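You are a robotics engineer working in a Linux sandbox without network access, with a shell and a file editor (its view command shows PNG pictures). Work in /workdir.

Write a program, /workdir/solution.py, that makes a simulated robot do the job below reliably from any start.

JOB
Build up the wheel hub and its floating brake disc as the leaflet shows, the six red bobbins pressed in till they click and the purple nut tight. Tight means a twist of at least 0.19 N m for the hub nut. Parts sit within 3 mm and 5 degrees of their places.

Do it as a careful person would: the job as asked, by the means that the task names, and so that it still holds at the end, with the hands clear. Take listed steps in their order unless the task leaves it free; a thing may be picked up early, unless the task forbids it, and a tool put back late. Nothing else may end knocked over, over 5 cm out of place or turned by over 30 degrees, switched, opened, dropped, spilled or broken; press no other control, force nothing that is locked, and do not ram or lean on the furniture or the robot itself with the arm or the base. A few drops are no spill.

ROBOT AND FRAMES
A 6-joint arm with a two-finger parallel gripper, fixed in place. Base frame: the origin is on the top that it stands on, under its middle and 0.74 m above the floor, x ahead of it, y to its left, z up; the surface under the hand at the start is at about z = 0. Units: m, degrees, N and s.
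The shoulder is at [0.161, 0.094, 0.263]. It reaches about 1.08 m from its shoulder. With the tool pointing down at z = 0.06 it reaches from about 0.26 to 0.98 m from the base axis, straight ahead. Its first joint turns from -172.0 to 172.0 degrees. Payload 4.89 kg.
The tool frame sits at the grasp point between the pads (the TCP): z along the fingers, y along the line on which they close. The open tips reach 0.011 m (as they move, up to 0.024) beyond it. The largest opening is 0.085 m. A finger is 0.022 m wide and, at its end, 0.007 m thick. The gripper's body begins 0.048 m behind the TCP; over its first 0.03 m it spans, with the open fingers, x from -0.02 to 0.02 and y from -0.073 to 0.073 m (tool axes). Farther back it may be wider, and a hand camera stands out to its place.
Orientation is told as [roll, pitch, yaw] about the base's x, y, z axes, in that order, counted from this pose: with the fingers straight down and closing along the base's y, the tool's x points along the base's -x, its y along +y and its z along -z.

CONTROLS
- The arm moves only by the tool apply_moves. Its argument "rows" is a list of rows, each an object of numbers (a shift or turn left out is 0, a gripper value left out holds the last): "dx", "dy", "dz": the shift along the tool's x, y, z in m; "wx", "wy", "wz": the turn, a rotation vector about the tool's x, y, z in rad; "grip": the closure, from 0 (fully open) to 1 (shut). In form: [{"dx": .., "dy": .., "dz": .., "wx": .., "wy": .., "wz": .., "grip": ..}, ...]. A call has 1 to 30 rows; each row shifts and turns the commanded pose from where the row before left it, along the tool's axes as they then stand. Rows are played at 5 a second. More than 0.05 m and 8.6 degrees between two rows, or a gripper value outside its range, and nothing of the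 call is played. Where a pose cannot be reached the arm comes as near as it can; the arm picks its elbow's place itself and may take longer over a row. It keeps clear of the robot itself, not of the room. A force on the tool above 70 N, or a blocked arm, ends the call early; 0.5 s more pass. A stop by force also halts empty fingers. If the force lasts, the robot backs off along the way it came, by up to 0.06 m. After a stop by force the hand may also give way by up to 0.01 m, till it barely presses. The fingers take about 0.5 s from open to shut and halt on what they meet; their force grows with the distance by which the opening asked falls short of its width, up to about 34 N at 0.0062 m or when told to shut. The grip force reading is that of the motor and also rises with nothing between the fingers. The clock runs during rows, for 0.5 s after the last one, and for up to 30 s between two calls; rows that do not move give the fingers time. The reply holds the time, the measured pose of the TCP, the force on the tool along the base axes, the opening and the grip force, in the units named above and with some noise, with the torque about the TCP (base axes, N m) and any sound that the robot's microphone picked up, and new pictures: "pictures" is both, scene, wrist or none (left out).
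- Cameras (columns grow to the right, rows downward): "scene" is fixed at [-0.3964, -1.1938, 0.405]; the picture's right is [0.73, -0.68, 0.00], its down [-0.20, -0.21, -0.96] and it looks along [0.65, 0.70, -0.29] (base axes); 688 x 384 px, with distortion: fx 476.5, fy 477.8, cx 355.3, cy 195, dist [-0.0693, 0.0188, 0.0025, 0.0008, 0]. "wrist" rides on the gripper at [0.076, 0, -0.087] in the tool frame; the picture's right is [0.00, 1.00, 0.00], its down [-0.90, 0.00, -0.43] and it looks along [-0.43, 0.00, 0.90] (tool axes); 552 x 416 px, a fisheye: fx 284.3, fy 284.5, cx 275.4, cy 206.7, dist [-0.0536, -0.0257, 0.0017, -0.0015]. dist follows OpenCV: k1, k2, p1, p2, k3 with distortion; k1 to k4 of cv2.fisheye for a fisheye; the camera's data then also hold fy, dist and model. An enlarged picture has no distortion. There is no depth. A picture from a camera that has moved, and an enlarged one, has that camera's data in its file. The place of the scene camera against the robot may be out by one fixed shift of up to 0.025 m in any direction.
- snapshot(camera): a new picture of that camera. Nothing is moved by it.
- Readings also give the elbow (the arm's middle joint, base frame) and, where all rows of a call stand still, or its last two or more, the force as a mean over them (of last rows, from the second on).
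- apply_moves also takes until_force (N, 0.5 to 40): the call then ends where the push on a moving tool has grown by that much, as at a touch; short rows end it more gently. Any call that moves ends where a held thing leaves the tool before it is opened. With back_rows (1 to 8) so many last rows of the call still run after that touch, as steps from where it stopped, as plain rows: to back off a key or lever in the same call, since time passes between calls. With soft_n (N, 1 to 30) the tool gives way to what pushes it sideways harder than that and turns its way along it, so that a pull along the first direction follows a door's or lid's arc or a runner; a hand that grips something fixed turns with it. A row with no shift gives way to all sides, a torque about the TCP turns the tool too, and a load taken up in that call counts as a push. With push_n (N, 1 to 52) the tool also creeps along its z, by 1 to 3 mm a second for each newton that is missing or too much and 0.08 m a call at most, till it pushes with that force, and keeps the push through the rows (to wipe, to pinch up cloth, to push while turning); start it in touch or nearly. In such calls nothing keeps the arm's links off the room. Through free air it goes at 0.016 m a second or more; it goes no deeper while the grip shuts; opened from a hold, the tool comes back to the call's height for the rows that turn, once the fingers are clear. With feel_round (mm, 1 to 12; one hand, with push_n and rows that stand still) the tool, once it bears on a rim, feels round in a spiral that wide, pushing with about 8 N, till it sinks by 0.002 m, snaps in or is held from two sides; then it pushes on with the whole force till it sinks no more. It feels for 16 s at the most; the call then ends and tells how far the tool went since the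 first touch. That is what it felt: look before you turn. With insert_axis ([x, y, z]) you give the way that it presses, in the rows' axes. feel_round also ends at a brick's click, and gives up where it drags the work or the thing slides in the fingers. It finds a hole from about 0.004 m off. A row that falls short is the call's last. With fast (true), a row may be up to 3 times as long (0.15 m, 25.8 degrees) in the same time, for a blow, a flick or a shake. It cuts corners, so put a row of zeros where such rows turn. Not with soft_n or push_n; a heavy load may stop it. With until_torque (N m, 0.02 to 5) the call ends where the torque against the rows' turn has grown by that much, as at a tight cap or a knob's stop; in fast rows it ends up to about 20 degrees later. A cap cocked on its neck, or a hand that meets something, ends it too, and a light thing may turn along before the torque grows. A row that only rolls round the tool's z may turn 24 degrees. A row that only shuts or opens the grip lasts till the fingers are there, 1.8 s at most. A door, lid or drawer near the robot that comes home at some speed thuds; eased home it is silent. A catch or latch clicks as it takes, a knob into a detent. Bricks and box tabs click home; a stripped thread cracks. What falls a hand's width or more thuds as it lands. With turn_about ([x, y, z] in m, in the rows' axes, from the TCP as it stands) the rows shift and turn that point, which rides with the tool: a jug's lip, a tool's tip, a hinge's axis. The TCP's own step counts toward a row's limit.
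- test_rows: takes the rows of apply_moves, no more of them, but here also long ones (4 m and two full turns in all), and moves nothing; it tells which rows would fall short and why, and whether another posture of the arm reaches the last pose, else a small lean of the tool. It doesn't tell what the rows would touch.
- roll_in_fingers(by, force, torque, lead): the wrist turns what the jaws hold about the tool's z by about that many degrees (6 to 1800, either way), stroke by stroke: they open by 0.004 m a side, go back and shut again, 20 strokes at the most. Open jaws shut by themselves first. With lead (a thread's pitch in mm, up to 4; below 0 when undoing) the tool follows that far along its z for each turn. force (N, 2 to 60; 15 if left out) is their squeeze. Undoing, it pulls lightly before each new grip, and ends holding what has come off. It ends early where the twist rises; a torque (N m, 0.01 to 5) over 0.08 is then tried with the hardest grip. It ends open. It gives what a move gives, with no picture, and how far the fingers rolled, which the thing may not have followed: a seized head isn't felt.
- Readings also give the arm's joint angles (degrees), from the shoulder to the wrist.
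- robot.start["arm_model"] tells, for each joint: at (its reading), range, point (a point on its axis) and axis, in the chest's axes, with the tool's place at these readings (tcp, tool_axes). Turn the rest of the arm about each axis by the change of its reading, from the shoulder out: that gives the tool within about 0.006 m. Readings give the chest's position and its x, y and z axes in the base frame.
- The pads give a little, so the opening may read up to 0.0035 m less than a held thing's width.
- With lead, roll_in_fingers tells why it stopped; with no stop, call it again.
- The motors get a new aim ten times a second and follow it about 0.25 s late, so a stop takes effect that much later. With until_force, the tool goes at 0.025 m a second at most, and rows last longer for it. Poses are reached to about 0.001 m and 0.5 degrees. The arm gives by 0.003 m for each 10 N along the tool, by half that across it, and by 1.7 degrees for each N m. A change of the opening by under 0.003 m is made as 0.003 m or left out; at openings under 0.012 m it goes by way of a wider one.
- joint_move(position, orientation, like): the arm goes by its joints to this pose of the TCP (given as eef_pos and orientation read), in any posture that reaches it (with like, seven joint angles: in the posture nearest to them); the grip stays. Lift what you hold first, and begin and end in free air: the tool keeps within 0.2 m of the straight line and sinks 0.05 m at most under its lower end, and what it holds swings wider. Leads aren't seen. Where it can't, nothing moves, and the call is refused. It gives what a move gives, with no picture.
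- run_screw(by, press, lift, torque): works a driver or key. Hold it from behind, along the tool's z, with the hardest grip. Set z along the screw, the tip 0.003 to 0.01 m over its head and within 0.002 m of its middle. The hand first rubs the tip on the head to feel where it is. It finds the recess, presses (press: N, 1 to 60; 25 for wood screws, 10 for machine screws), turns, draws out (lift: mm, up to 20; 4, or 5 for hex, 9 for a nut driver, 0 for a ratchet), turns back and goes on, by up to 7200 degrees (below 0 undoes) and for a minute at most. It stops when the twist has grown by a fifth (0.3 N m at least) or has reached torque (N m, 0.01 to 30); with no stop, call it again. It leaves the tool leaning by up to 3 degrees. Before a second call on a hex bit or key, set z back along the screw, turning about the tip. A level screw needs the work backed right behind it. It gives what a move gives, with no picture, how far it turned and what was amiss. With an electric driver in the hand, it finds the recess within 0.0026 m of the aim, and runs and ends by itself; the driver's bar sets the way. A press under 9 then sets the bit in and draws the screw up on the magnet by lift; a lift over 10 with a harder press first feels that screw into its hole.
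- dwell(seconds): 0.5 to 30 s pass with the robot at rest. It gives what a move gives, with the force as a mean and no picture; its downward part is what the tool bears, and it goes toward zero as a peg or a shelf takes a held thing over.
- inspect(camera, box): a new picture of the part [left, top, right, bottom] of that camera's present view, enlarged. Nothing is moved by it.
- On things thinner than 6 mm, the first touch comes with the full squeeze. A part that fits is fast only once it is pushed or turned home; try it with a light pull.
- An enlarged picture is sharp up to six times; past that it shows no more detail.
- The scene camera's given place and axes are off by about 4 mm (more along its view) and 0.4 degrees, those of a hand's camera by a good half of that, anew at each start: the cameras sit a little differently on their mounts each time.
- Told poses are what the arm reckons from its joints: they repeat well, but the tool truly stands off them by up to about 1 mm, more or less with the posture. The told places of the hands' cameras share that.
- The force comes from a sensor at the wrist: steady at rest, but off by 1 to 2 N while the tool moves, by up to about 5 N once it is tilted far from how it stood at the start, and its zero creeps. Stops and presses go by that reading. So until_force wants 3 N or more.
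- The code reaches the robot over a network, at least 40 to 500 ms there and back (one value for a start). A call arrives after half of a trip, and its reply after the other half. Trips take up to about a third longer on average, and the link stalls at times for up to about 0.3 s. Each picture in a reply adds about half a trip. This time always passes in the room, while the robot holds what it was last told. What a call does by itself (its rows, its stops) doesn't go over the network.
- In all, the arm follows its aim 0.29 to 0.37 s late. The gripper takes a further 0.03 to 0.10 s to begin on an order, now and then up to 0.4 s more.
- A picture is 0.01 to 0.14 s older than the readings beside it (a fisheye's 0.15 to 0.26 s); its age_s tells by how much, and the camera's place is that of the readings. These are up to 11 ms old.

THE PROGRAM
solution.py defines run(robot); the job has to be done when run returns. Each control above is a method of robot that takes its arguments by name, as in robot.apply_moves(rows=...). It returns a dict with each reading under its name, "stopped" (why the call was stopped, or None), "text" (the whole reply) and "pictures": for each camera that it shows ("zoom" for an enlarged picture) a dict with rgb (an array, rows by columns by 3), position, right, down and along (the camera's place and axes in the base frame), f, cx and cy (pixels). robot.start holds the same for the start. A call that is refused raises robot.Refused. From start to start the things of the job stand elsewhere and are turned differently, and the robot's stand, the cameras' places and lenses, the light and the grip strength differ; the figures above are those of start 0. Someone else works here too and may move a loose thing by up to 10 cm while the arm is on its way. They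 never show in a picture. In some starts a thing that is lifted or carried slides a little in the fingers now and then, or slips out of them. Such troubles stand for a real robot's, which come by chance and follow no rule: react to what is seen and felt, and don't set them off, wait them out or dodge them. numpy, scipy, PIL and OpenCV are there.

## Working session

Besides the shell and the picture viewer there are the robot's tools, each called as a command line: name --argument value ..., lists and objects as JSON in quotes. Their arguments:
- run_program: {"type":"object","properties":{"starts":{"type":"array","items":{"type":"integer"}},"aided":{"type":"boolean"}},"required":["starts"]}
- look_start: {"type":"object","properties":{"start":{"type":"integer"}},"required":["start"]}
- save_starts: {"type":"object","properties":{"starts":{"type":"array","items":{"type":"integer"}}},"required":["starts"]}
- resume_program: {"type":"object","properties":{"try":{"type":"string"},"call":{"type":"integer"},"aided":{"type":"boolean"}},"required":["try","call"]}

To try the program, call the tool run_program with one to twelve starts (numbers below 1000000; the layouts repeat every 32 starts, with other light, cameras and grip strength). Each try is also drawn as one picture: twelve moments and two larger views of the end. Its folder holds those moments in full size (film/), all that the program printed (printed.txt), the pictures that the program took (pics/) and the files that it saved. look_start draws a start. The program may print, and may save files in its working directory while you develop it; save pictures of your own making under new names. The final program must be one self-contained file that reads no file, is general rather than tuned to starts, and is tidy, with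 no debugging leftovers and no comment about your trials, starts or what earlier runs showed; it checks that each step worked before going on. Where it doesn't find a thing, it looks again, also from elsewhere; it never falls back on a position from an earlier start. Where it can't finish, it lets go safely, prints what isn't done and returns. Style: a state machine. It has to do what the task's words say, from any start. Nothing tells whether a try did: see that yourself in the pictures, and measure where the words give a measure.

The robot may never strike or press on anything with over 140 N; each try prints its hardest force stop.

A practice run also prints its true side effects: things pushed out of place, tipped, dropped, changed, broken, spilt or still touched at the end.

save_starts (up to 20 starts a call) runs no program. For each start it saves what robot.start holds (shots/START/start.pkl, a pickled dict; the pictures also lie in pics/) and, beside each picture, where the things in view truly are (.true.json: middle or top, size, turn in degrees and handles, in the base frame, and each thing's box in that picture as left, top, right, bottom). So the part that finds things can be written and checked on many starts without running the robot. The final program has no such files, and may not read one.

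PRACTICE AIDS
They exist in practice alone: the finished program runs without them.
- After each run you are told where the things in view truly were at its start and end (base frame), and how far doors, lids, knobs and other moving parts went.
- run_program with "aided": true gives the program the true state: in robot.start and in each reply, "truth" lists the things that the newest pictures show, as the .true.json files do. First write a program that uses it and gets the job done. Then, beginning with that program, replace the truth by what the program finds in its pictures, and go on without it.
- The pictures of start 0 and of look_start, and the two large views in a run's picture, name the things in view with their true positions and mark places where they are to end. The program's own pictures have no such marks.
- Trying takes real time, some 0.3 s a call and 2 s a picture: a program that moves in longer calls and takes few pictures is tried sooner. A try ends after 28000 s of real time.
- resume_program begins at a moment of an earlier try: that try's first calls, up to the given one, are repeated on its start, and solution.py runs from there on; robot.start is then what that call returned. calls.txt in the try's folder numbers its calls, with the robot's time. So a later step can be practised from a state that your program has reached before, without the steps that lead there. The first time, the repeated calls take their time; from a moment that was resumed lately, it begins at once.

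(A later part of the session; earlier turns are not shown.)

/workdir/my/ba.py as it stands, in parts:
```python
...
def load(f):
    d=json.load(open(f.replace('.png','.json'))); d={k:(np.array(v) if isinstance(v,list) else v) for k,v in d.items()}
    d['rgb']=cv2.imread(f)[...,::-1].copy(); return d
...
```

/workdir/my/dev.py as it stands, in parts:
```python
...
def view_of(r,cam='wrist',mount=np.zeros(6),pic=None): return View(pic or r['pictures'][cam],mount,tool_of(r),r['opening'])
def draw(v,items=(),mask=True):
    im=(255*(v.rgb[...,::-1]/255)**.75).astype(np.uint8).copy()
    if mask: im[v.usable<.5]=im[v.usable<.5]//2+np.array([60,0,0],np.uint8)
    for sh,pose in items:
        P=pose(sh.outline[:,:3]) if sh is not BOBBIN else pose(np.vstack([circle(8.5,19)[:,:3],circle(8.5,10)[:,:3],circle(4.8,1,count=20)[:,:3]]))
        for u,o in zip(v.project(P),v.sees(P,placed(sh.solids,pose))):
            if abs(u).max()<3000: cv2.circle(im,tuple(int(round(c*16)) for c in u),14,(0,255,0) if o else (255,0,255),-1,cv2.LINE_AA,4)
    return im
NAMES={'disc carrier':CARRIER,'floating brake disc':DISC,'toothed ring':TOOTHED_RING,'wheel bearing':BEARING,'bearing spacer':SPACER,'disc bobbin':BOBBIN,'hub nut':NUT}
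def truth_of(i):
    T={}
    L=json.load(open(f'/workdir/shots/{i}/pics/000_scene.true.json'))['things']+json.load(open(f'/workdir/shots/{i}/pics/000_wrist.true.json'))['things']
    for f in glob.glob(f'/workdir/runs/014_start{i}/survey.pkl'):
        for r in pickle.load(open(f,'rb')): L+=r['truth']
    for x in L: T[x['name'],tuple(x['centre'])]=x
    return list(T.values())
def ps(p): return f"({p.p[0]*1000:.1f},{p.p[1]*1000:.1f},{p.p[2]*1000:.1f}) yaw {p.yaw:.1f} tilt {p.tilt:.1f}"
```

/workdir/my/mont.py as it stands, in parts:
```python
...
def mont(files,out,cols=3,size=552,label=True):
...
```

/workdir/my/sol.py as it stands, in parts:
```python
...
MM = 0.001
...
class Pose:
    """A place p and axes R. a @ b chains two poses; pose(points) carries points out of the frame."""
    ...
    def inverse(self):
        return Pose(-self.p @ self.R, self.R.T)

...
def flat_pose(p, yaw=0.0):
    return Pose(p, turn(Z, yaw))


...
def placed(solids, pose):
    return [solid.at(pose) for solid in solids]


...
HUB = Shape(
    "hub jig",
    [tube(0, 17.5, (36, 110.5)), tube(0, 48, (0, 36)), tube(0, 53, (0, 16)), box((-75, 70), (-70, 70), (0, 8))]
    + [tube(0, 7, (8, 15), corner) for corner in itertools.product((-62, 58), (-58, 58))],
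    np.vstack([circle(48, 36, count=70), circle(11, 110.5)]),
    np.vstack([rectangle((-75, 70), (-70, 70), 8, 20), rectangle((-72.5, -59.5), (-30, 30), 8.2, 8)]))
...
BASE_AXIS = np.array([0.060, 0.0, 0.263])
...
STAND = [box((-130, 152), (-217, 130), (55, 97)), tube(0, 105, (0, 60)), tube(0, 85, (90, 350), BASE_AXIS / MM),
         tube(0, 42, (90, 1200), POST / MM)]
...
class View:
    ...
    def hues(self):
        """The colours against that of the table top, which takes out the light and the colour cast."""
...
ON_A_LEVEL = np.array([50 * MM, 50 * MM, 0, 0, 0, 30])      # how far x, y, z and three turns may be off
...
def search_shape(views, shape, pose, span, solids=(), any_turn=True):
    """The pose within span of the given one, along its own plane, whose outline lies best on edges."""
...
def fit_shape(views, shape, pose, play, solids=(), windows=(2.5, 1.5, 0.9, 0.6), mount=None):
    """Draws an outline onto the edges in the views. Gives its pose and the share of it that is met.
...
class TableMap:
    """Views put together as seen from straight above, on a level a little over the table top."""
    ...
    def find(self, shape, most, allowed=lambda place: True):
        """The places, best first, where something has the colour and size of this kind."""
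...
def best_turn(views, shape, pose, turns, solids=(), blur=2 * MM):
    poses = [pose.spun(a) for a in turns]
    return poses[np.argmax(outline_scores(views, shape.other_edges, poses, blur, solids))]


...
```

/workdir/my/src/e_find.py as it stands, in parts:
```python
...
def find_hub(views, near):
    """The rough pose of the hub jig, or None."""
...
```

```bash
cd /workdir/my; cat src/e_find.py dev.py t.py; cat ../solution.py; ls ../runs | head -50
```

```text
# ---------------------------------------------------------------------------------------------
# Finding things on the table
# ---------------------------------------------------------------------------------------------


def ramp(value, start, end):
    return np.clip((value - start) / (end - start), 0, 1)


# By kind: how well hues (red, blue, brightness) match it, the radii in mm between which it shows
# that colour, and the least score that counts as a find.
LOOKS = {
    HUB: (lambda r, b, v: ramp(r, -0.08, -0.18) * ramp(b, 0.1, 0.22), 0, 68, 0.45),
    DISC: (lambda r, b, v: ramp(r, -0.05, -0.14) * ramp(b, 0.08, 0.18) * ramp(v, -0.9, -0.6), 76, 98, 0.4),
    CARRIER: (lambda r, b, v: ramp(b, -0.2, -0.45) * ramp(r, 0.4, 0.25), 22, 50, 0.45),
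    TOOTHED_RING: (lambda r, b, v: ramp(v, -0.3, -0.7) * ramp(r, 0.3, 0.15) * ramp(b, 0.45, 0.3), 18, 28, 0.3),
    BEARING: (lambda r, b, v: ramp(r + b, 0.08, 0.25) * ramp(b, 0.45, 0.3) * ramp(r, 0.65, 0.5), 19, 26, 0.25),
    SPACER: (lambda r, b, v: ramp(b + 0.6 * r, 0.15, 0.35) * ramp(r, 0.02, -0.08), 16, 23, 0.2),
    NUT: (lambda r, b, v: ramp(b, 0.25, 0.5) * ramp(r, -0.04, 0.05), 16, 25, 0.3),
    BOBBIN: (lambda r, b, v: ramp(r, 0.3, 0.6), 0, 7, 0.3),
}


class TableMap:
    """Views put together as seen from straight above, on a level a little over the table top."""
    STEP = 2 * MM

    def __init__(self, views, centre, z, hidden_by=(), half=0.76):
        steps = np.arange(-half, half, self.STEP)
        self.points = np.dstack([*np.meshgrid(centre[0] + steps, centre[1] + steps), np.full((len(steps),) * 2, z)])
        total, weights = 0, 1e-12
        for view in views:
            uv, to_eye = view.project(self.points), view.camera.p - self.points
            free = sample(view.usable * ~view.cover(hidden_by, grow=1), uv) > 0.99
            weight = free * (to_eye[..., 2] / np.linalg.norm(to_eye, axis=2) ** 3) ** 3
            total, weights = total + sample(view.hues, uv) * weight[..., None], weights + weight
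        self.hues, self.seen = (total / weights[..., None]).astype(np.float32), weights > 0.05

    def table_edge(self):
        """The corners of the table top, as far as it shows."""
        bare = self.seen & (np.abs(self.hues) < [0.1, 0.1, 0.8]).all(2)
        _, labels, stats, _ = cv2.connectedComponentsWithStats(
            cv2.morphologyEx(bare.astype(np.uint8), cv2.MORPH_OPEN, np.ones((13, 13))))
        return cv2.convexHull(self.points[labels == 1 + np.argmax(stats[1:, cv2.CC_STAT_AREA])][:, :2].astype(np.float32))

    def ring_mean(self, values, inner, outer):
        """The mean over a ring round each place, and the share of that ring that was seen."""
        n = int(outer * MM / self.STEP) + 1
        r = np.hypot(*np.mgrid[-n:n + 1, -n:n + 1]) * self.STEP / MM
        ring = ((r >= inner) & (r <= outer)).astype(np.float32)
        seen = self.seen.astype(np.float32)
        share = cv2.filter2D(seen, -1, ring / ring.sum())
        return cv2.filter2D(values * seen, -1, ring / ring.sum()) / np.maximum(share, 0.3), share

    def find(self, shape, most, allowed=lambda place: True):
        """The places, best first, where something has the colour and size of this kind."""
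        colour, inner, outer, least = LOOKS[shape]
        match = colour(*self.hues.transpose(2, 0, 1)).astype(np.float32)
        score, share = self.ring_mean(match, inner, outer)
        edge = shape.radius / MM * (1.4 if shape is HUB else 1) + 6
        score -= self.ring_mean(match, edge, edge + 8)[0]
        if inner:
            score -= 0.7 * self.ring_mean(match, 0, 0.6 * inner)[0]
        score[share < 0.3] = 0
        finds = []
        while len(finds) < most and score.max() > least:
            row, column = np.unravel_index(score.argmax(), score.shape)
            place = self.points[row, column] * [1, 1, 0]
            if allowed(place):
                finds.append(place)
            cv2.circle(score, (int(column), int(row)), int(1.8 * shape.radius / self.STEP), 0, -1)
        return finds


def best_turn(views, shape, pose, turns, solids=(), blur=2 * MM):
    poses = [pose.spun(a) for a in turns]
    return poses[np.argmax(outline_scores(views, shape.other_edges, poses, blur, solids))]


def find_hub(views, near):
    """The rough pose of the hub jig, or None."""
    for place in TableMap(views, near, 15 * MM, STAND, half=0.45).find(HUB, 3):
        pose = search_shape(views, HUB, flat_pose(place), 16 * MM)
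        pose = best_turn(views, HUB, pose, np.arange(0, 360, 1.5), placed(HUB.solids[:2], pose), blur=1.2 * MM)
        pose, share = fit_shape(views, HUB, pose, ON_A_LEVEL, windows=(5, 3, 2))
        if share > 0.55:
            return pose
    return None


def find_furniture(views, shape, near, solids=()):
    """The pose of a large, straight-edged thing that stands within 8 cm and 9 degrees of a place."""
    tries = [search_shape(views, shape, near.spun(a), 0.08, solids, any_turn=False) for a in (-6, 0, 6)]
    return max((fit_shape(views, shape, pose, ON_A_LEVEL, solids, windows=(9, 5, 3)) for pose in tries), key=lambda fit: fit[1])


import sys,glob,pickle,json,types,re
sys.path.insert(0,'/workdir/my')
import numpy as np,cv2
np.set_printoptions(precision=4,suppress=True,linewidth=200)
src=''.join(open(f).read() for f in sorted(glob.glob('/workdir/my/src/*.py')))
open('/workdir/my/sol.py','w').write(src)
from sol import *
import sol
from mont import mont
from base import rot_of
def tool_of(r): return Pose(r['eef_pos'],rot_of(r['orientation']))
def view_of(r,cam='wrist',mount=np.zeros(6),pic=None): return View(pic or r['pictures'][cam],mount,tool_of(r),r['opening'])
def draw(v,items=(),mask=True):
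    im=(255*(v.rgb[...,::-1]/255)**.75).astype(np.uint8).copy()
    if mask: im[v.usable<.5]=im[v.usable<.5]//2+np.array([60,0,0],np.uint8)
    for sh,pose in items:
        P=pose(sh.outline[:,:3]) if sh is not BOBBIN else pose(np.vstack([circle(8.5,19)[:,:3],circle(8.5,10)[:,:3],circle(4.8,1,count=20)[:,:3]]))
        for u,o in zip(v.project(P),v.sees(P,placed(sh.solids,pose))):
            if abs(u).max()<3000: cv2.circle(im,tuple(int(round(c*16)) for c in u),14,(0,255,0) if o else (255,0,255),-1,cv2.LINE_AA,4)
    return im
NAMES={'disc carrier':CARRIER,'floating brake disc':DISC,'toothed ring':TOOTHED_RING,'wheel bearing':BEARING,'bearing spacer':SPACER,'disc bobbin':BOBBIN,'hub nut':NUT}
def truth_of(i):
    T={}
    L=json.load(open(f'/workdir/shots/{i}/pics/000_scene.true.json'))['things']+json.load(open(f'/workdir/shots/{i}/pics/000_wrist.true.json'))['things']
    for f in glob.glob(f'/workdir/runs/014_start{i}/survey.pkl'):
        for r in pickle.load(open(f,'rb')): L+=r['truth']
    for x in L: T[x['name'],tuple(x['centre'])]=x
    return list(T.values())
def ps(p): return f"({p.p[0]*1000:.1f},{p.p[1]*1000:.1f},{p.p[2]*1000:.1f}) yaw {p.yaw:.1f} tilt {p.tilt:.1f}"
from dev import *
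import time
ims=[]
for i in range(12):
    T=truth_of(i); t0=time.time()
    V=[view_of(r) for r in pickle.load(open(f'runs/014_start{i}/survey.pkl','rb'))]
    hub=find_hub(V[:1],V[1].tool.p)
    b=[flat_pose([*x['centre'][:2],0],x['yaw']+90)@Pose((.15,0,0)) for x in T if x['name']=='bobbin board'][0]
    lt=[flat_pose([*x['centre'][:2],0],x['yaw']+90)@Pose((-.0965,0,0)) for x in T if x['name']=='leaflet'][0]
    t1=time.time()
    leaf,s=find_furniture(V,LEAFLET,hub@Pose((.16,0,0))); bo,s2=find_furniture(V,BOARD,hub@Pose((-.15,0,0)))
    t2=time.time()
    print(i,'hub',ps(b.inverse()@hub),'| leaf',ps(b.inverse()@lt),'err',ps(lt.inverse()@leaf),round(s,2),'| board',ps(b.inverse()@bo),round(s2,2))
    hid=STAND+placed(LEAFLET.solids,leaf)+placed(HUB.solids[:2],hub)
    m=TableMap(V,hub.p,.01,hid); m2=TableMap(V,hub.p,.026,hid); edge=m.table_edge()
    ok=lambda p:cv2.pointPolygonTest(edge,tuple(p[:2]),True)>0
    out=''
    for nm,sh in NAMES.items():
        tr=np.array([x['centre'][:2] for x in T if x['name']==nm]); L=LOOKS[sh]; sc={}
        for th in np.arange(.1,1,.05):
            LOOKS[sh]=L[:3]+(th,)
            for p in (m2 if sh is DISC else m).find(sh,9,ok): sc[tuple(p[:2])]=th
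        LOOKS[sh]=L
        good=[(s,np.hypot(*(tr-p).T).min()) for p,s in sc.items() if np.hypot(*(tr-p).T).min()<.015]; bad=[s for p,s in sc.items() if np.hypot(*(tr-p).T).min()>=.015]
        out+=f" {sh.name[:5]} {len(good)}/{len(tr)} {min([g[0] for g in good]+[1]):.2f}>{max(bad+[0]):.2f} e{max([g[1] for g in good]+[0])*1000:.0f}|"
    e=hub.inverse()(np.c_[edge[:,0],0*edge[:,0,0]])
    print('   ',out,e.min(0)[:2].round(2),e.max(0)[:2].round(2),round(t1-t0,1),round(t2-t1,1))
    if i in (0,5,9): 
        im=np.clip(m.hues[...,[1,2,0]]*[150,100,150]+100,0,255).astype(np.uint8)*m.seen[...,None]
        cv2.polylines(im,[((edge[:,0]-m.points[0,0,:2])/m.STEP).astype(np.int32)],True,(0,255,255)); ims.append(im[::-1].copy())
mont(ims,'my/a.png',3,640)
import numpy as np, cv2, pickle, json, time
from scipy.spatial.transform import Rotation as Rot
R0=np.diag([-1.,1.,-1.])
def rot_of(o): return Rot.from_euler('xyz',o,degrees=True).as_matrix()@R0
def down(yaw): return rot_of([0,0,yaw])
class Arm:
    def __init__(s,robot):
        s.r=robot; s.note(robot.start)
    def note(s,r):
        s.last=r; s.p=np.array(r['eef_pos']); s.R=rot_of(r['orientation']); return r
    def rows(s,p,R,step=0.045,turn=8.0,grip=None,p0=None,R1=None):
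        p0=s.p if p0 is None else p0; R1=s.R if R1 is None else R1
        d=np.asarray(p,float)-p0; w=Rot.from_matrix(R1.T@R).as_rotvec()
        n=max(1,int(np.ceil(max(np.linalg.norm(d)/step,np.degrees(np.linalg.norm(w))/turn))))
        out=[];Rc=R1
        for i in range(n):
            t=Rc.T@d/n
            row=dict(dx=t[0],dy=t[1],dz=t[2],wx=w[0]/n,wy=w[1]/n,wz=w[2]/n)
            if grip is not None: row['grip']=grip
            out.append({k:float(v) for k,v in row.items()}); Rc=Rc@Rot.from_rotvec(w/n).as_matrix()
        return out
    def go(s,p,R=None,step=0.045,turn=8.0,grip=None,rest=2,**kw):
        R=s.R if R is None else R
        rows=s.rows(p,R,step,turn,grip)+[{}]*rest
        for i in range(0,len(rows),30):
            s.note(s.r.apply_moves(rows=rows[i:i+30],**kw))
            if s.last['stopped']: break
        e=np.linalg.norm(s.p-p); a=np.degrees(Rot.from_matrix(s.R.T@R).magnitude())
        if e>0.004 or a>2: print('SHORT',round(e,4),round(a,1),s.last['text'].split('time:')[0],s.last['stopped'])
        return s.last
    def fine(s,p,R=None,n=2):
        R=s.R if R is None else R
        for i in range(n): s.go(p,R)
    def grip(s,g):
        return s.note(s.r.apply_moves(rows=[{'grip':g}]))
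CAM=np.array([0.076,0,-0.087]); CA=np.array([-0.4312,0,0.9023])
def aim(pt,dist,o):
    R=rot_of(o); c=np.array(pt)-R@CA*dist
    return c-R@CAM,R
def zoom(robot,w,c=(275,207)):
    return robot.inspect(camera='wrist',box=[int(c[0]-w/2),int(c[1]-w/2),int(c[0]+w/2),int(c[1]+w/2)])
def brief(r):
    return ' '.join(f"{k}={r.get(k)}" for k in ('time','eef_pos','orientation','contact_force','moment','opening','grasp_force','stopped'))+' | '+' / '.join(l for l in r['text'].split('\n') if l.split(':')[0] not in ('time','eef_pos','orientation','contact_force','moment','opening','grasp_force','joint angles','elbow','chest position','chest axes',"joints allow a turn about the tool's z of"))
def short(r):
    return brief(r).replace('orientation','o').replace('contact_force','F').replace('eef_pos','p').replace('grasp_force','g').replace('stopped=None','').replace('the commanded pose now lies on the row\'s line, as far along as the tool got','').replace('the force on the tool changed by as much as was asked','FORCE')
def at(xy,z): return np.array([xy[0],xy[1],z])
def chroma(rgb):
    L=np.log(cv2.GaussianBlur(rgb.astype(np.float32),(0,0),.8)+6)
    return np.dstack([L[...,0]-L[...,1],L[...,2]-L[...,1],L.mean(2)])
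def table(c):
    m=(c[...,0]>.1)&(c[...,2]>3.6)&(c[...,1]<-.08); t=np.median(c[m],0)
    for i in range(3):
        m=(np.hypot(c[...,0]-t[0],c[...,1]-t[1])<.1); t=np.median(c[m],0)
    return t
def run(robot):
    a=Arm(robot); p=robot.start['pictures']['scene']; c=chroma(p['rgb']); c=c-table(c)
    n,l,s,ce=cv2.connectedComponentsWithStats(((c[...,1]<-.4)&(abs(c[...,0])<.25)).astype(np.uint8)); u=ce[np.argmax(s[1:,4])+1]
    d=p['along']+p['right']*(u[0]-p['cx'])/p['f']+p['down']*(u[1]-p['cy'])/p['f']; g=p['position']-d*p['position'][2]/d[2]
    az=np.arctan2(g[1],g[0]); e=np.array([np.cos(az),np.sin(az)]); out=[]
    for r in (.42,.58,.74):
        a.go(at(e*r,.36),down(np.degrees(az)),rest=4,pictures='wrist'); out.append(a.last)
    pickle.dump(out,open('survey.pkl','wb'))
003_start14
004_start0
005_start0
006_start0
007_start0
008_start0
009_start0
010_start0
011_start0
012_start0
013_start0
014_start0
014_start1
014_start10
014_start11
014_start2
014_start3
014_start4
014_start5
014_start6
014_start7
014_start8
014_start9
```

```bash
cd /workdir; cat > my/t2.py <<'E'
from dev import *
i=0
V=[view_of(r) for r in pickle.load(open(f'runs/014_start{i}/survey.pkl','rb'))]
m=TableMap(V[:1],V[1].tool.p,.015,STAND,half=.45)
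print(m.seen.mean(), m.find(HUB,3))
im=np.clip(m.hues[...,[1,2,0]]*[150,100,150]+100,0,255).astype(np.uint8)*m.seen[...,None]
mont([draw(v) for v in V]+[im[::-1].copy()],'my/a.png',2,640)
E
PYTHONPATH=my python3 my/t2.py; cat my/mont.py
```

```text
import sys,cv2,numpy as np
def mont(files,out,cols=3,size=552,label=True):
    ims=[]
    for f in files:
        im=cv2.imread(f) if isinstance(f,str) else f
        s=size/max(im.shape[:2]); im=cv2.resize(im,None,fx=s,fy=s,interpolation=cv2.INTER_AREA if s<1 else cv2.INTER_CUBIC)
        if label and isinstance(f,str): cv2.putText(im,'/'.join(f.split('/')[-3::2]),(4,14),0,.45,(0,255,0))
        ims.append(im)
    h=max(i.shape[0] for i in ims); w=max(i.shape[1] for i in ims)
    ims=[cv2.copyMakeBorder(i,0,h-i.shape[0],0,w-i.shape[1],0) for i in ims]
    while len(ims)%cols: ims.append(np.zeros_like(ims[0]))
    cv2.imwrite(out,np.vstack([np.hstack(ims[i:i+cols]) for i in range(0,len(ims),cols)]))
if __name__=='__main__':
    mont(sys.argv[4:],sys.argv[1],int(sys.argv[2]),int(sys.argv[3]))Traceback (most recent call last):
  File "/workdir/my/t2.py", line 1, in <module>
    from dev import *
  File "/workdir/my/dev.py", line 3, in <module>
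    import numpy as np,cv2
ModuleNotFoundError: No module named 'cv2'
```

View /workdir/my/a.png

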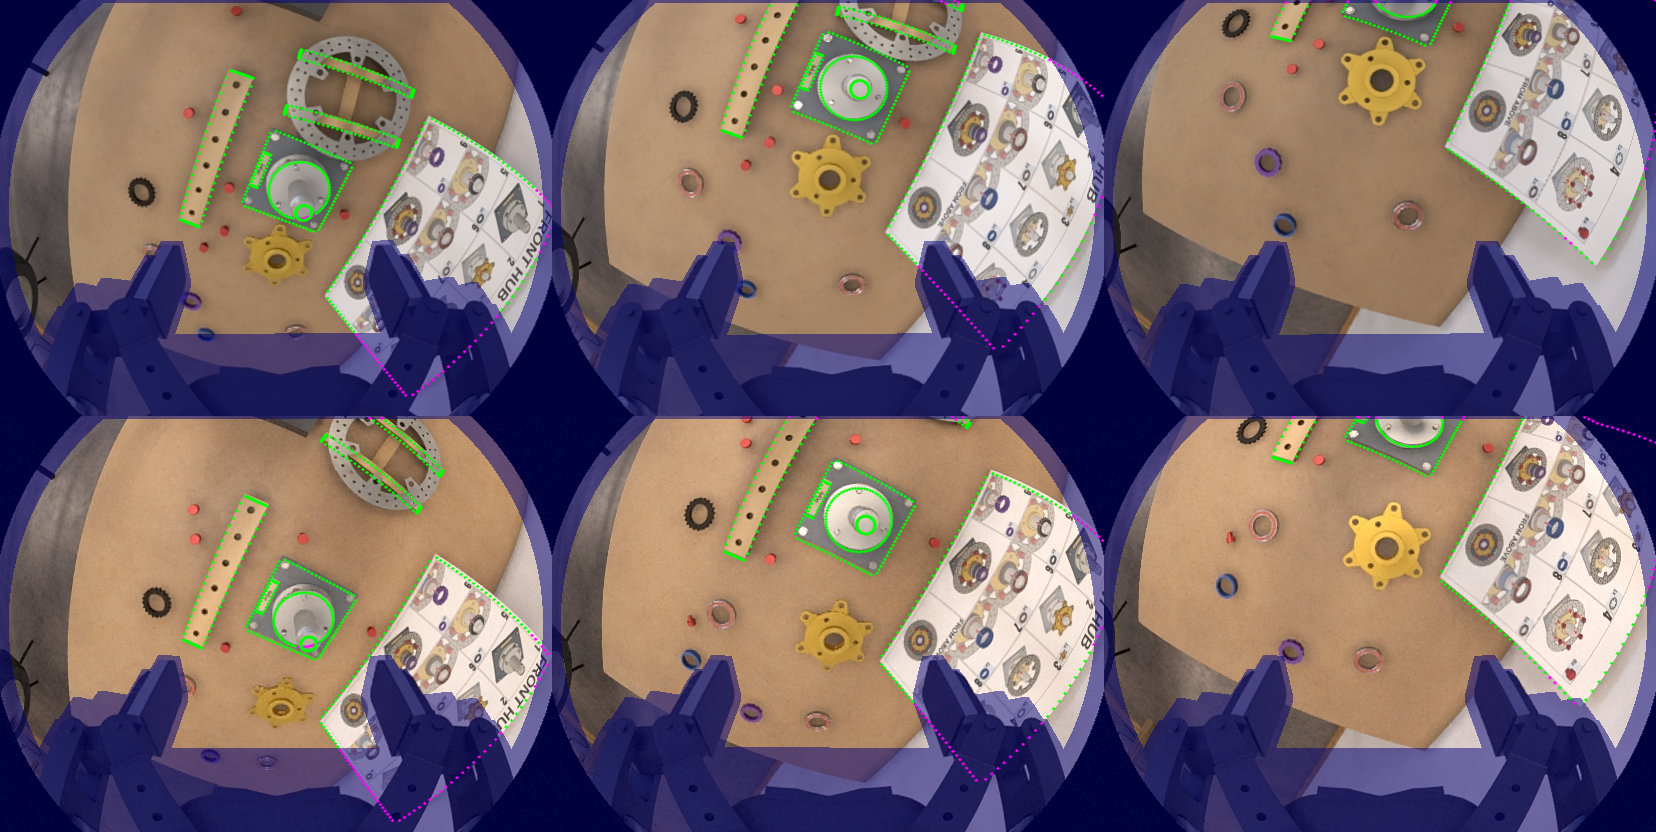

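```bash
cd /workdir; python3 my/t2.py
```

```text
0.6693135802469136 [array([ 0.2276, -0.4361,  0.    ]), array([ 0.5076, -0.6641,  0.    ]), array([ 0.6696, -0.0901,  0.    ])]
```

View /workdir/my/a.png

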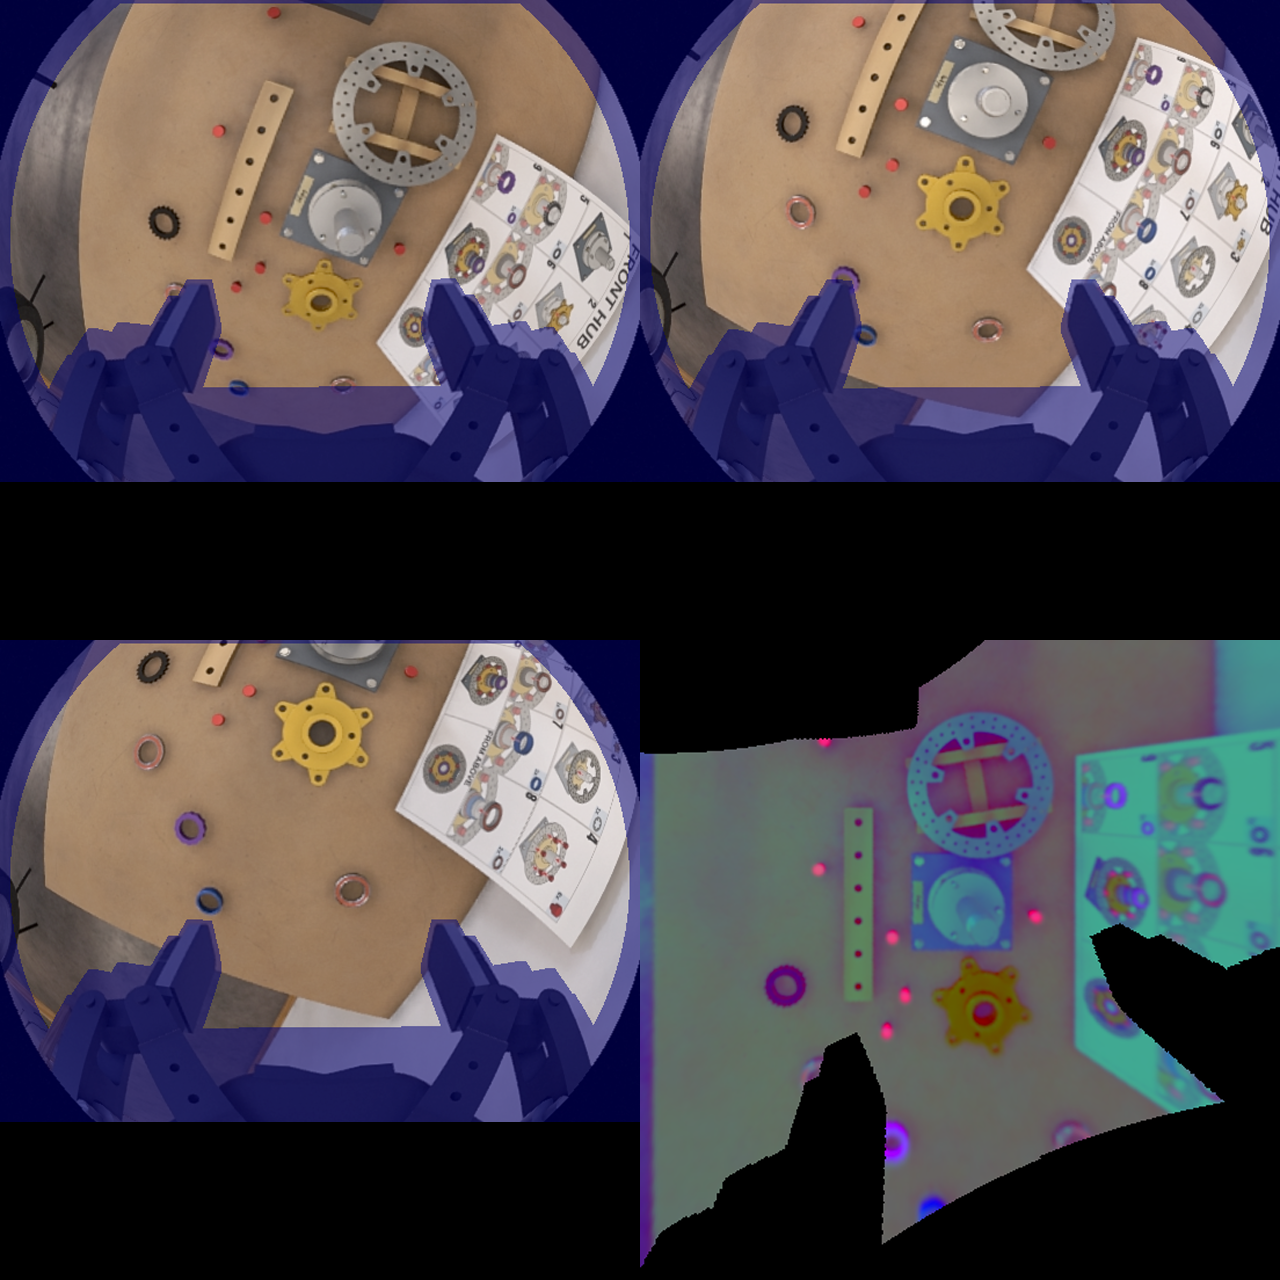

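```bash
cd /workdir; cat > my/t2.py <<'E'
from dev import *
ims=[]
for i in range(12):
    T=truth_of(i)
    b=[flat_pose([*x['centre'][:2],0],x['yaw']+90)@Pose((.15,0,0)) for x in T if x['name']=='bobbin board'][0]
    V=[view_of(r) for r in pickle.load(open(f'runs/014_start{i}/survey.pkl','rb'))]
    views=V[:1]
    pl=TableMap(views,V[1].tool.p,.015,STAND,half=.45).find(HUB,3)
    pose=flat_pose(pl[0]); o=[ps(b.inverse()@pose)]
    pose = search_shape(views, HUB, pose, 16 * MM);o+=[ps(b.inverse()@pose)]
    pose = best_turn(views, HUB, pose, np.arange(0, 360, 1.5), placed(HUB.solids[:2], pose), blur=1.2 * MM);o+=[ps(b.inverse()@pose)]
    pose, share = fit_shape(views, HUB, pose, ON_A_LEVEL, windows=(5, 3, 2));o+=[ps(b.inverse()@pose)]
    print(i,*[x.replace(' tilt 0.0','') for x in o],round(share,2))
E
python3 my/t2.py
```

```text
0 (-2.4,23.9,0.0) yaw 0.0 (-10.8,9.5,0.0) yaw 0.0 (-10.8,9.5,0.0) yaw -264.0 (-8.2,9.5,0.0) yaw -264.1 0.38
1 (2.5,1.4,0.0) yaw -45.0 (1.0,0.6,0.0) yaw -45.0 (1.0,0.6,0.0) yaw 0.0 (-0.8,0.6,0.0) yaw 0.2 0.7
2 (-3.1,6.2,0.0) yaw 0.0 (-2.7,3.0,0.0) yaw 0.0 (-2.7,3.0,0.0) yaw 1.5 (-4.2,2.2,0.0) yaw 0.4 0.64
3 (-1.0,0.2,0.0) yaw -45.0 (-2.4,-4.0,0.0) yaw -45.0 (-2.4,-4.0,0.0) yaw -1.5 (-3.6,-2.1,0.0) yaw -0.2 0.71
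4 (2.6,7.0,0.0) yaw 0.0 (1.8,4.2,0.0) yaw 0.0 (1.8,4.2,0.0) yaw 0.0 (-0.2,4.2,0.0) yaw 0.4 0.69
5 (2.5,-0.8,0.0) yaw -45.0 (2.2,-3.9,0.0) yaw -45.0 (2.2,-3.9,0.0) yaw -1.5 (1.3,-2.2,0.0) yaw 0.2 0.68
6 (-1.2,5.7,0.0) yaw 0.0 (-1.6,2.9,0.0) yaw 0.0 (-1.6,2.9,0.0) yaw 0.0 (-4.1,4.3,0.0) yaw 0.2 0.69
7 (1.8,2.3,0.0) yaw 0.0 (0.6,-2.5,0.0) yaw 0.0 (0.6,-2.5,0.0) yaw -1.5 (-0.4,-0.2,0.0) yaw 0.3 0.67
8 (3.2,7.0,0.0) yaw 0.0 (-9.2,6.6,0.0) yaw 0.0 (-9.2,6.6,0.0) yaw -181.5 (-7.1,5.7,0.0) yaw -180.1 0.46
9 (-3.2,1.7,0.0) yaw -45.0 (-0.1,-3.1,0.0) yaw -45.0 (-0.1,-3.1,0.0) yaw -1.5 (-1.4,-0.8,0.0) yaw 0.5 0.67
10 (2.9,6.1,0.0) yaw -45.0 (2.0,3.5,0.0) yaw -45.0 (2.0,3.5,0.0) yaw 0.0 (0.3,3.6,0.0) yaw 0.5 0.67
11 (1.0,-4.2,0.0) yaw -180.0 (-2.2,7.4,0.0) yaw -180.0 (-2.2,7.4,0.0) yaw 1.5 (-2.4,4.5,0.0) yaw 0.2 0.67
```

```bash
cd /workdir; python3 - <<'E'
p='my/src/e_find.py'
s=open(p).read()
a=s.index('def find_hub'); b=s.index('def find_furniture')
s=s[:a]+'''def find_hub(views, near):
    """The rough pose of the hub jig, or None."""
    offsets = sorted(itertools.product((0, -18 * MM, 18 * MM), repeat=2), key=np.linalg.norm)
    for place, (x, y) in itertools.product(TableMap(views, near, 15 * MM, STAND, half=0.45).find(HUB, 3), offsets):
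        pose = search_shape(views, HUB, flat_pose(place + [x, y, 0]), 12 * MM)
        pose = best_turn(views, HUB, pose, np.arange(0, 360, 1.5), placed(HUB.solids[:2], pose), blur=1.2 * MM)
        pose, share = fit_shape(views, HUB, pose, ON_A_LEVEL, windows=(5, 3, 2))
        if share > 0.57:
            return pose
    return None


'''+s[b:]
open(p,'w').write(s)
E
python3 my/t.py
```

```text
0 hub (-2.3,1.8,0.0) yaw 0.1 tilt 0.0 | leaf (162.5,0.0,0.0) yaw 0.0 tilt 0.0 err (-0.7,1.4,0.0) yaw -0.1 tilt 0.0 0.74 | board (-151.6,1.8,0.0) yaw 0.0 tilt 0.0 1.0
     carri 1/1 0.95>0.00 e2| brake 1/1 0.85>0.00 e4| tooth 1/1 0.95>0.30 e5| beari 2/2 0.95>0.00 e4| space 1/1 0.95>0.00 e4| bobbi 6/6 0.95>0.00 e5| nut 1/1 0.95>0.00 e3| [-0.44 -0.59] [0.36 0.24] 0.5 0.9Traceback (most recent call last):
  File "/workdir/my/t.py", line 30, in <module>
    cv2.polylines(im,[((edge[:,0]-m.points[0,0,:2])/m.STEP).astype(np.int32)],True,(0,255,255)); ims.append(im[::-1].copy())
    ~~~~~~~~~~~~~^^^^^^^^^^^^^^^^^^^^^^^^^^^^^^^^^^^^^^^^^^^^^^^^^^^^^^^^^^^^^^^^^^^^^^^^^^^^^^
cv2.error: OpenCV(4.12.0) :-1: error: (-5:Bad argument) in function 'polylines'
> Overload resolution failed:
>  - Layout of the output array img is incompatible with cv::Mat
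>  - Expected Ptr<cv::UMat> for argument 'img'
```

```bash
cd /workdir; sed -i 's/        cv2.polylines(im,/        im=np.ascontiguousarray(im); cv2.polylines(im,/' my/t.py; python3 my/t.py | sed 's/ tilt 0.0//g'
```

```text
0 hub (-2.3,1.8,0.0) yaw 0.1 | leaf (162.5,0.0,0.0) yaw 0.0 err (-0.7,1.4,0.0) yaw -0.1 0.74 | board (-151.6,1.8,0.0) yaw 0.0 1.0
     carri 1/1 0.95>0.00 e2| brake 1/1 0.85>0.00 e4| tooth 1/1 0.95>0.30 e5| beari 2/2 0.95>0.00 e4| space 1/1 0.95>0.00 e4| bobbi 6/6 0.95>0.00 e5| nut 1/1 0.95>0.00 e3| [-0.44 -0.59] [0.36 0.24] 0.5 0.9
1 hub (-0.8,0.7,0.0) yaw 0.2 | leaf (162.2,0.0,0.0) yaw 0.0 err (1.3,-1.7,0.0) yaw -0.3 0.72 | board (-150.8,0.4,0.0) yaw -0.1 1.0
     carri 1/1 0.95>0.00 e2| brake 1/1 0.95>0.20 e1| tooth 1/1 0.90>0.35 e3| beari 2/2 0.95>0.20 e3| space 1/1 0.95>0.15 e1| bobbi 6/6 0.90>0.00 e4| nut 1/1 0.95>0.00 e1| [-0.45 -0.6 ] [0.36 0.49] 0.2 0.9
2 hub (-4.2,2.2,0.0) yaw 0.4 | leaf (162.5,0.0,0.0) yaw 0.0 err (-2.3,0.7,0.0) yaw -0.1 0.88 | board (-152.5,1.0,0.0) yaw 0.1 0.98
     carri 1/1 0.95>0.00 e4| brake 1/1 0.95>0.20 e5| tooth 1/1 0.85>0.40 e4| beari 2/2 0.95>0.10 e4| space 1/1 0.90>0.10 e5| bobbi 6/6 0.95>0.00 e5| nut 1/1 0.95>0.00 e6| [-0.44 -0.59] [0.35 0.49] 0.2 0.8
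3 hub (-3.6,-2.0,0.0) yaw -0.1 | leaf (162.2,0.0,0.0) yaw 0.0 err (-1.9,-4.1,0.0) yaw -0.3 0.87 | board (-151.1,-2.5,0.0) yaw 0.0 0.72
     carri 1/1 0.95>0.00 e4| brake 1/1 0.95>0.20 e5| tooth 1/1 0.95>0.35 e3| beari 2/2 0.95>0.15 e3| space 1/1 0.95>0.10 e4| bobbi 7/6 0.10>0.20 e13| nut 1/1 0.95>0.00 e6| [-0.43 -0.59] [0.36 0.46] 0.2 0.9
4 hub (-0.2,4.3,0.0) yaw 0.4 | leaf (162.5,0.0,0.0) yaw 0.0 err (2.2,2.7,0.0) yaw -0.3 0.77 | board (-151.1,3.8,0.0) yaw 0.0 1.0
     carri 1/1 0.95>0.00 e3| brake 1/1 0.95>0.20 e5| tooth 1/1 0.95>0.40 e7| beari 2/2 0.95>0.10 e3| space 1/1 0.95>0.10 e5| bobbi 6/6 0.95>0.20 e5| nut 1/1 0.95>0.00 e5| [-0.44 -0.59] [0.36 0.48] 0.2 0.9
5 hub (1.3,-2.2,0.0) yaw 0.3 | leaf (162.2,0.0,0.0) yaw 0.0 err (3.2,-3.4,0.0) yaw -0.2 0.84 | board (-147.2,-2.1,0.0) yaw 0.0 0.98
     carri 1/1 0.95>0.00 e3| brake 1/1 0.95>0.25 e6| tooth 1/1 0.95>0.30 e6| beari 2/2 0.95>0.25 e3| space 1/1 0.95>0.00 e2| bobbi 6/6 0.95>0.00 e6| nut 1/1 0.95>0.00 e1| [-0.44 -0.6 ] [0.35 0.44] 0.2 0.8
6 hub (-4.1,4.3,0.0) yaw 0.2 | leaf (133.6,89.9,0.0) yaw 3.0 err (-1.9,4.1,0.0) yaw -0.4 0.75 | board (-152.4,3.8,0.0) yaw 0.3 0.98
     carri 1/1 0.95>0.00 e5| brake 1/1 0.95>0.20 e6| tooth 1/1 0.95>0.35 e6| beari 2/2 0.95>0.20 e7| space 1/1 0.95>0.10 e6| bobbi 6/6 0.95>0.00 e5| nut 1/1 0.95>0.00 e5| [-0.44 -0.59] [0.36 0.46] 0.2 0.8
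7 hub (-0.4,-0.2,0.0) yaw 0.3 | leaf (162.5,0.0,0.0) yaw 0.0 err (0.6,-1.8,0.0) yaw 0.0 0.71 | board (-149.6,-1.1,0.0) yaw 0.1 1.0
     carri 1/1 0.95>0.00 e1| brake 1/1 0.95>0.20 e2| tooth 1/1 0.95>0.35 e5| beari 2/2 0.65>0.00 e2| space 1/1 0.95>0.00 e1| bobbi 6/6 0.95>0.00 e9| nut 1/1 0.95>0.00 e1| [-0.44 -0.59] [0.35 0.48] 0.2 0.9
8 hub (1.5,5.4,0.0) yaw 0.0 | leaf (162.5,0.0,0.0) yaw 0.0 err (3.1,5.9,0.0) yaw 0.1 0.57 | board (-150.6,4.6,0.0) yaw 0.0 0.93
     carri 1/1 0.95>0.00 e3| brake 1/1 0.95>0.20 e5| tooth 1/1 0.95>0.50 e7| beari 2/2 0.95>0.25 e6| space 1/1 0.95>0.10 e3| bobbi 6/6 0.90>0.00 e9| nut 1/1 0.95>0.00 e6| [-0.44 -0.59] [0.36 0.39] 0.4 0.8
9 hub (-1.4,-0.7,0.0) yaw 0.6 | leaf (157.3,-54.4,0.0) yaw 0.0 err (0.6,-1.2,0.0) yaw -0.1 0.78 | board (-150.3,-2.2,0.0) yaw 0.2 0.99
     carri 1/1 0.95>0.00 e2| brake 1/1 0.95>0.20 e5| tooth 1/1 0.90>0.30 e2| beari 2/2 0.75>0.15 e3| space 1/1 0.95>0.15 e2| bobbi 7/6 0.10>0.20 e12| nut 1/1 0.95>0.00 e4| [-0.45 -0.6 ] [0.36 0.51] 0.2 0.8
10 hub (0.3,3.7,0.0) yaw 0.6 | leaf (161.5,-0.7,0.0) yaw 0.0 err (3.3,2.1,0.0) yaw -0.4 0.85 | board (-149.1,2.9,0.0) yaw -0.0 1.0
     carri 1/1 0.95>0.00 e4| brake 1/1 0.95>0.20 e3| tooth 1/1 0.95>0.35 e7| beari 2/2 0.95>0.10 e5| space 1/1 0.95>0.10 e4| bobbi 6/6 0.95>0.20 e3| nut 1/1 0.95>0.00 e7| [-0.44 -0.59] [0.36 0.5 ] 0.2 0.8
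11 hub (-2.4,4.5,0.0) yaw 0.2 | leaf (162.5,0.0,0.0) yaw 0.0 err (-2.8,3.0,0.0) yaw -0.2 0.87 | board (-152.3,3.8,0.0) yaw -0.0 0.99
     carri 1/1 0.85>0.00 e4| brake 1/1 0.95>0.20 e5| tooth 1/1 0.90>0.30 e6| beari 2/2 0.95>0.30 e6| space 1/1 0.95>0.00 e7| bobbi 6/6 0.15>0.00 e7| nut 1/1 0.95>0.00 e6| [-0.44 -0.59] [0.36 0.37] 0.2 0.8
```

```bash
cd /workdir; cat > my/t2.py <<'E'
from dev import *
allp=[]
for i in range(32):
    T=truth_of(i)
    bs=[flat_pose([*x['centre'][:2],0],x['yaw']+90)@Pose((.15,0,0)) for x in T if x['name']=='bobbin board']
    if not bs: print(i,'no board'); continue
    b=bs[0]; inv=b.inverse()
    lt=[flat_pose([*x['centre'][:2],0],x['yaw']+90)@Pose((-.0965,0,0)) for x in T if x['name']=='leaflet']
    P=np.array([inv(x['centre']) for x in T if x['name'] in NAMES]); allp.append(P)
    d=[x for x in T if x['name']=='floating brake disc']; rs=[x for x in T if 'rest' in x['name'] or 'stand' in x['name']]
    print(i,'hub',b.p[:2].round(2),round(b.yaw),'base',inv(BASE_AXIS)[:2].round(2),'leaf',(inv@lt[0]).p[:2].round(2),round((inv@lt[0]).yaw),'n',len(P),P.min(0)[:2].round(2),P.max(0)[:2].round(2),'disc',inv(d[0]['centre'])[:2].round(2) if d else None,np.round(d[0]['centre'][:2],2) if d else None)
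print(set(x['name'] for x in T))
E
python3 my/t2.py
```

```text
0 hub [ 0.23 -0.46] 0 base [-0.17  0.46] leaf [0.16 0.  ] 0 n 13 [-0.26 -0.45] [0.16 0.23] disc [0.02 0.17] [ 0.25 -0.29]
1 hub [ 0.52 -0.06] 45 base [-0.29  0.37] leaf [0.16 0.  ] 0 n 13 [-0.2  -0.44] [0.18 0.24] disc [-0.01  0.24] [0.34 0.11]
2 hub [ 0.33 -0.46] 0 base [-0.27  0.46] leaf [0.16 0.  ] 0 n 13 [-0.23 -0.46] [0.2  0.32] disc [-0.03  0.32] [ 0.3  -0.14]
3 hub [ 0.49 -0.09] 45 base [-0.24  0.37] leaf [0.16 0.  ] 0 n 13 [-0.27 -0.46] [0.22 0.26] disc [-0.01  0.26] [0.3  0.09]
4 hub [ 0.28 -0.46] 0 base [-0.22  0.46] leaf [0.16 0.  ] 0 n 13 [-0.24 -0.45] [0.13 0.31] disc [-0.01  0.31] [ 0.27 -0.15]
5 hub [ 0.52 -0.06] 45 base [-0.29  0.37] leaf [0.16 0.  ] 0 n 13 [-0.26 -0.48] [0.14 0.29] disc [0.01 0.29] [0.32 0.15]
6 hub [ 0.33 -0.36] 0 base [-0.27  0.36] leaf [0.13 0.09] 3 n 13 [-0.27 -0.37] [0.16 0.28] disc [-0.04  0.28] [ 0.29 -0.08]
7 hub [ 0.33 -0.41] 0 base [-0.27  0.41] leaf [0.16 0.  ] 0 n 13 [-0.31 -0.36] [0.11 0.29] disc [-0.04  0.29] [ 0.29 -0.12]
8 hub [ 0.33 -0.31] 0 base [-0.27  0.31] leaf [0.16 0.  ] 0 n 13 [-0.22 -0.48] [0.24 0.27] disc [-0.09  0.27] [ 0.24 -0.04]
9 hub [ 0.56 -0.09] 45 base [-0.29  0.42] leaf [ 0.16 -0.05] 0 n 13 [-0.31 -0.41] [0.23 0.3 ] disc [-0.02  0.3 ] [0.33 0.11]
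10 hub [ 0.52 -0.13] 45 base [-0.24  0.42] leaf [ 0.16 -0.  ] 0 n 13 [-0.27 -0.47] [0.19 0.27] disc [-0.02  0.27] [0.32 0.05]
11 hub [0.12 0.46] -180 base [0.06 0.46] leaf [0.16 0.  ] 0 n 13 [-0.23 -0.44] [0.16 0.21] disc [0.02 0.21] [0.1  0.25]Traceback (most recent call last):
  File "/workdir/my/t2.py", line 11, in <module>
    print(i,'hub',b.p[:2].round(2),round(b.yaw),'base',inv(BASE_AXIS)[:2].round(2),'leaf',(inv@lt[0]).p[:2].round(2),round((inv@lt[0]).yaw),'n',len(P),P.min(0)[:2].round(2),P.max(0)[:2].round(2),'disc',inv(d[0]['centre'])[:2].round(2) if d else None,np.round(d[0]['centre'][:2],2) if d else None)
                                                                                               ~~^^^
IndexError: list index out of range
```

```bash
cd /workdir; sed -i "s/'leaf',(inv@lt\[0\]).p\[:2\].round(2),round((inv@lt\[0\]).yaw)/'leaf',((inv@lt[0]).p[:2].round(2),round((inv@lt[0]).yaw)) if lt else None/; s/range(32)/range(12,32)/" my/t2.py; python3 my/t2.py; python3 -c "
import json;print(json.dumps(json.load(open('shots/4/pics/000_scene.true.json'))['things'][:30],indent=None)[:2500])"
```

```text
12 hub [ 0.28 -0.46] 0 base [-0.22  0.46] leaf None n 13 [-0.28 -0.45] [0.16 0.29] disc [-0.04  0.29] [ 0.24 -0.17]
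13 hub [ 0.33 -0.46] 0 base [-0.27  0.46] leaf None n 13 [-0.22 -0.46] [0.16 0.29] disc [-0.01  0.29] [ 0.32 -0.17]
14 hub [0.12 0.46] -180 base [0.06 0.46] leaf None n 13 [-0.25 -0.45] [0.13 0.28] disc [-0.12  0.28] [0.24 0.18]
15 no board
16 no board
17 no board
18 hub [ 0.28 -0.41] 0 base [-0.22  0.41] leaf (array([0.16, 0.  ]), 0) n 13 [-0.27 -0.46] [0.22 0.24] disc [0.03 0.24] [ 0.31 -0.17]
19 hub [ 0.52 -0.13] 45 base [-0.24  0.42] leaf None n 13 [-0.3 -0.4] [0.26 0.32] disc [0.   0.32] [0.3 0.1]
20 hub [ 0.33 -0.41] 0 base [-0.27  0.41] leaf None n 13 [-0.27 -0.45] [0.11 0.27] disc [-0.03  0.27] [ 0.3  -0.14]
21 no board
22 hub [ 0.33 -0.46] 0 base [-0.27  0.46] leaf (array([0.15, 0.02]), 1) n 13 [-0.28 -0.47] [0.18 0.29] disc [-0.01  0.29] [ 0.32 -0.17]
23 no board
24 hub [0.06 0.52] -225 base [-0.37  0.37] leaf None n 13 [-0.27 -0.48] [0.05 0.31] disc [-0.04  0.31] [-0.14  0.28]
25 hub [0.41 0.28] 90 base [-0.28  0.35] leaf (array([0.13, 0.03]), 1) n 13 [-0.31 -0.46] [0.14 0.31] disc [-0.02  0.31] [0.1  0.26]
26 hub [ 0.52 -0.06] 45 base [-0.29  0.37] leaf None n 13 [-0.28 -0.41] [0.23 0.29] disc [-0.04  0.29] [0.29 0.12]
27 hub [ 0.33 -0.41] 0 base [-0.27  0.41] leaf None n 13 [-0.21 -0.39] [0.2 0.3] disc [-0.09  0.3 ] [ 0.24 -0.11]
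28 hub [ 0.33 -0.46] 0 base [-0.27  0.46] leaf (array([0.16, 0.  ]), 0) n 13 [-0.23 -0.47] [0.23 0.29] disc [-0.01  0.29] [ 0.32 -0.18]
29 no board
30 no board
31 hub [ 0.28 -0.46] 0 base [-0.22  0.46] leaf (array([0.16, 0.  ]), 0) n 13 [-0.29 -0.45] [0.27 0.29] disc [-0.01  0.29] [ 0.27 -0.17]
{'wheel bearing', 'disc rest', 'disc bobbin', 'leaflet', 'bearing spacer', 'toothed ring', 'floating brake disc', 'bobbin board', 'disc carrier', 'hub nut'}
[{"name": "disc carrier", "centre": [0.343, -0.665, 0.01], "size": [0.145, 0.13, 0.019], "yaw": -74.0, "tilt": 0, "foot_top_z": [0.0, 0.019], "box": [401, 193, 455, 246]}, {"name": "floating brake disc", "centre": [0.271, -0.149, 0.024], "size": [0.2, 0.197, 0.004], "yaw": -87.0, "tilt": 0, "foot_top_z": [0.022, 0.026], "box": [258, 76, 328, 126]}, {"name": "toothed ring", "centre": [0.04, -0.56, 0.005], "size": [0.058, 0.058, 0.009], "yaw": 127.0, "tilt": 0, "foot_top_z": [0.0, 0.009], "box": [289, 240, 314, 264]}, {"name": "wheel bearing", "centre": [0.142, -0.713, 0.005], "size": [0.055, 0.055, 0.01], "yaw": -79.0, "tilt": 0, "foot_top_z": [0.0, 0.01], "box": [362, 267, 387, 291]}, {"name": "bearing spacer", "centre": [0.108, -0.842, 0.008], "size": [0.044, 0.044, 0.015], "yaw": 8.0, "tilt": 0, "foot_top_z": [0.0, 0.015], "box": [387, 322, 408, 345]}, {"name": "wheel bearing", "centre": [0.406, -0.865, 0.005], "size": [0.055, 0.055, 0.01], "yaw": 179.0, "tilt": 0, "foot_top_z": [0.0, 0.01], "box": [492, 254, 517, 278]}, {"name": "disc bobbin", "centre": [0.22, -0.35, 0.01], "size": [0.017, 0.017, 0.02], "yaw": 55.0, "tilt": 0, "foot_top_z": [0.0, 0.02], "box": [314, 151, 320, 159]}, {"name": "disc bobbin", "centre": [0.188, -0.58, 0.01], "size": [0.017, 0.017, 0.02], "yaw": 120.0, "tilt": 0, "foot_top_z": [0.0, 0.02], "box":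 [354, 220, 361, 228]}, {"name": "disc bobbin", "centre": [0.069, -0.422, 0.01], "size": [0.017, 0.017, 0.02], "yaw": -101.0, "tilt": 0, "foot_top_z": [0.0, 0.02], "box": [278, 199, 286, 207]}, {"name": "disc bobbin", "centre": [0.088, -0.752, 0.009], "size": [0.017, 0.017, 0.02], "yaw": 34.0, "tilt": 90, "foot_top_z": [-0.003, 0.02], "box": [361, 301, 371, 310]}, {"name": "disc bobbin", "centre": [0.408, -0.435, 0.01], "size": [0.017, 0.017, 0.02], "yaw": -31.0, "tilt": 0, "foot_top_z": [0.0, 0.02], "box": [389, 139, 396, 147]}, {"name": "disc bobbin", "centre": [0.047, -0.379, 0.01], "size": [0.017, 0.017, 0.02], "yaw": 107.0, "tilt": 0, "foot_top_z": [0.0, 0.02], "box": [262, 192, 269, 199]}, {"name": "hub nut", "centre": [0.268, -0.914, 0.006], "size": [0.05, 0.05, 0.012], "yaw": -58.0, "tilt": 0, "foot_top_z": [0.0, 0.012], "box": [464, 305, 488, 330]}, {"name": "bobbin board", "centre": [0.13, -0.46, 0.009], "size": [0.27, 0.04, 0.018], "yaw": -90.0, "tilt": 0, "foot_top_z": [0.0, 0.018], "box": [276, 161, 348, 248]}, {"name": "disc rest", "centre": [0.271, -0.149, 0.011], "size": [0.106, 0.19, 0.022], "yaw": -95.0, "tilt": 0, 
```

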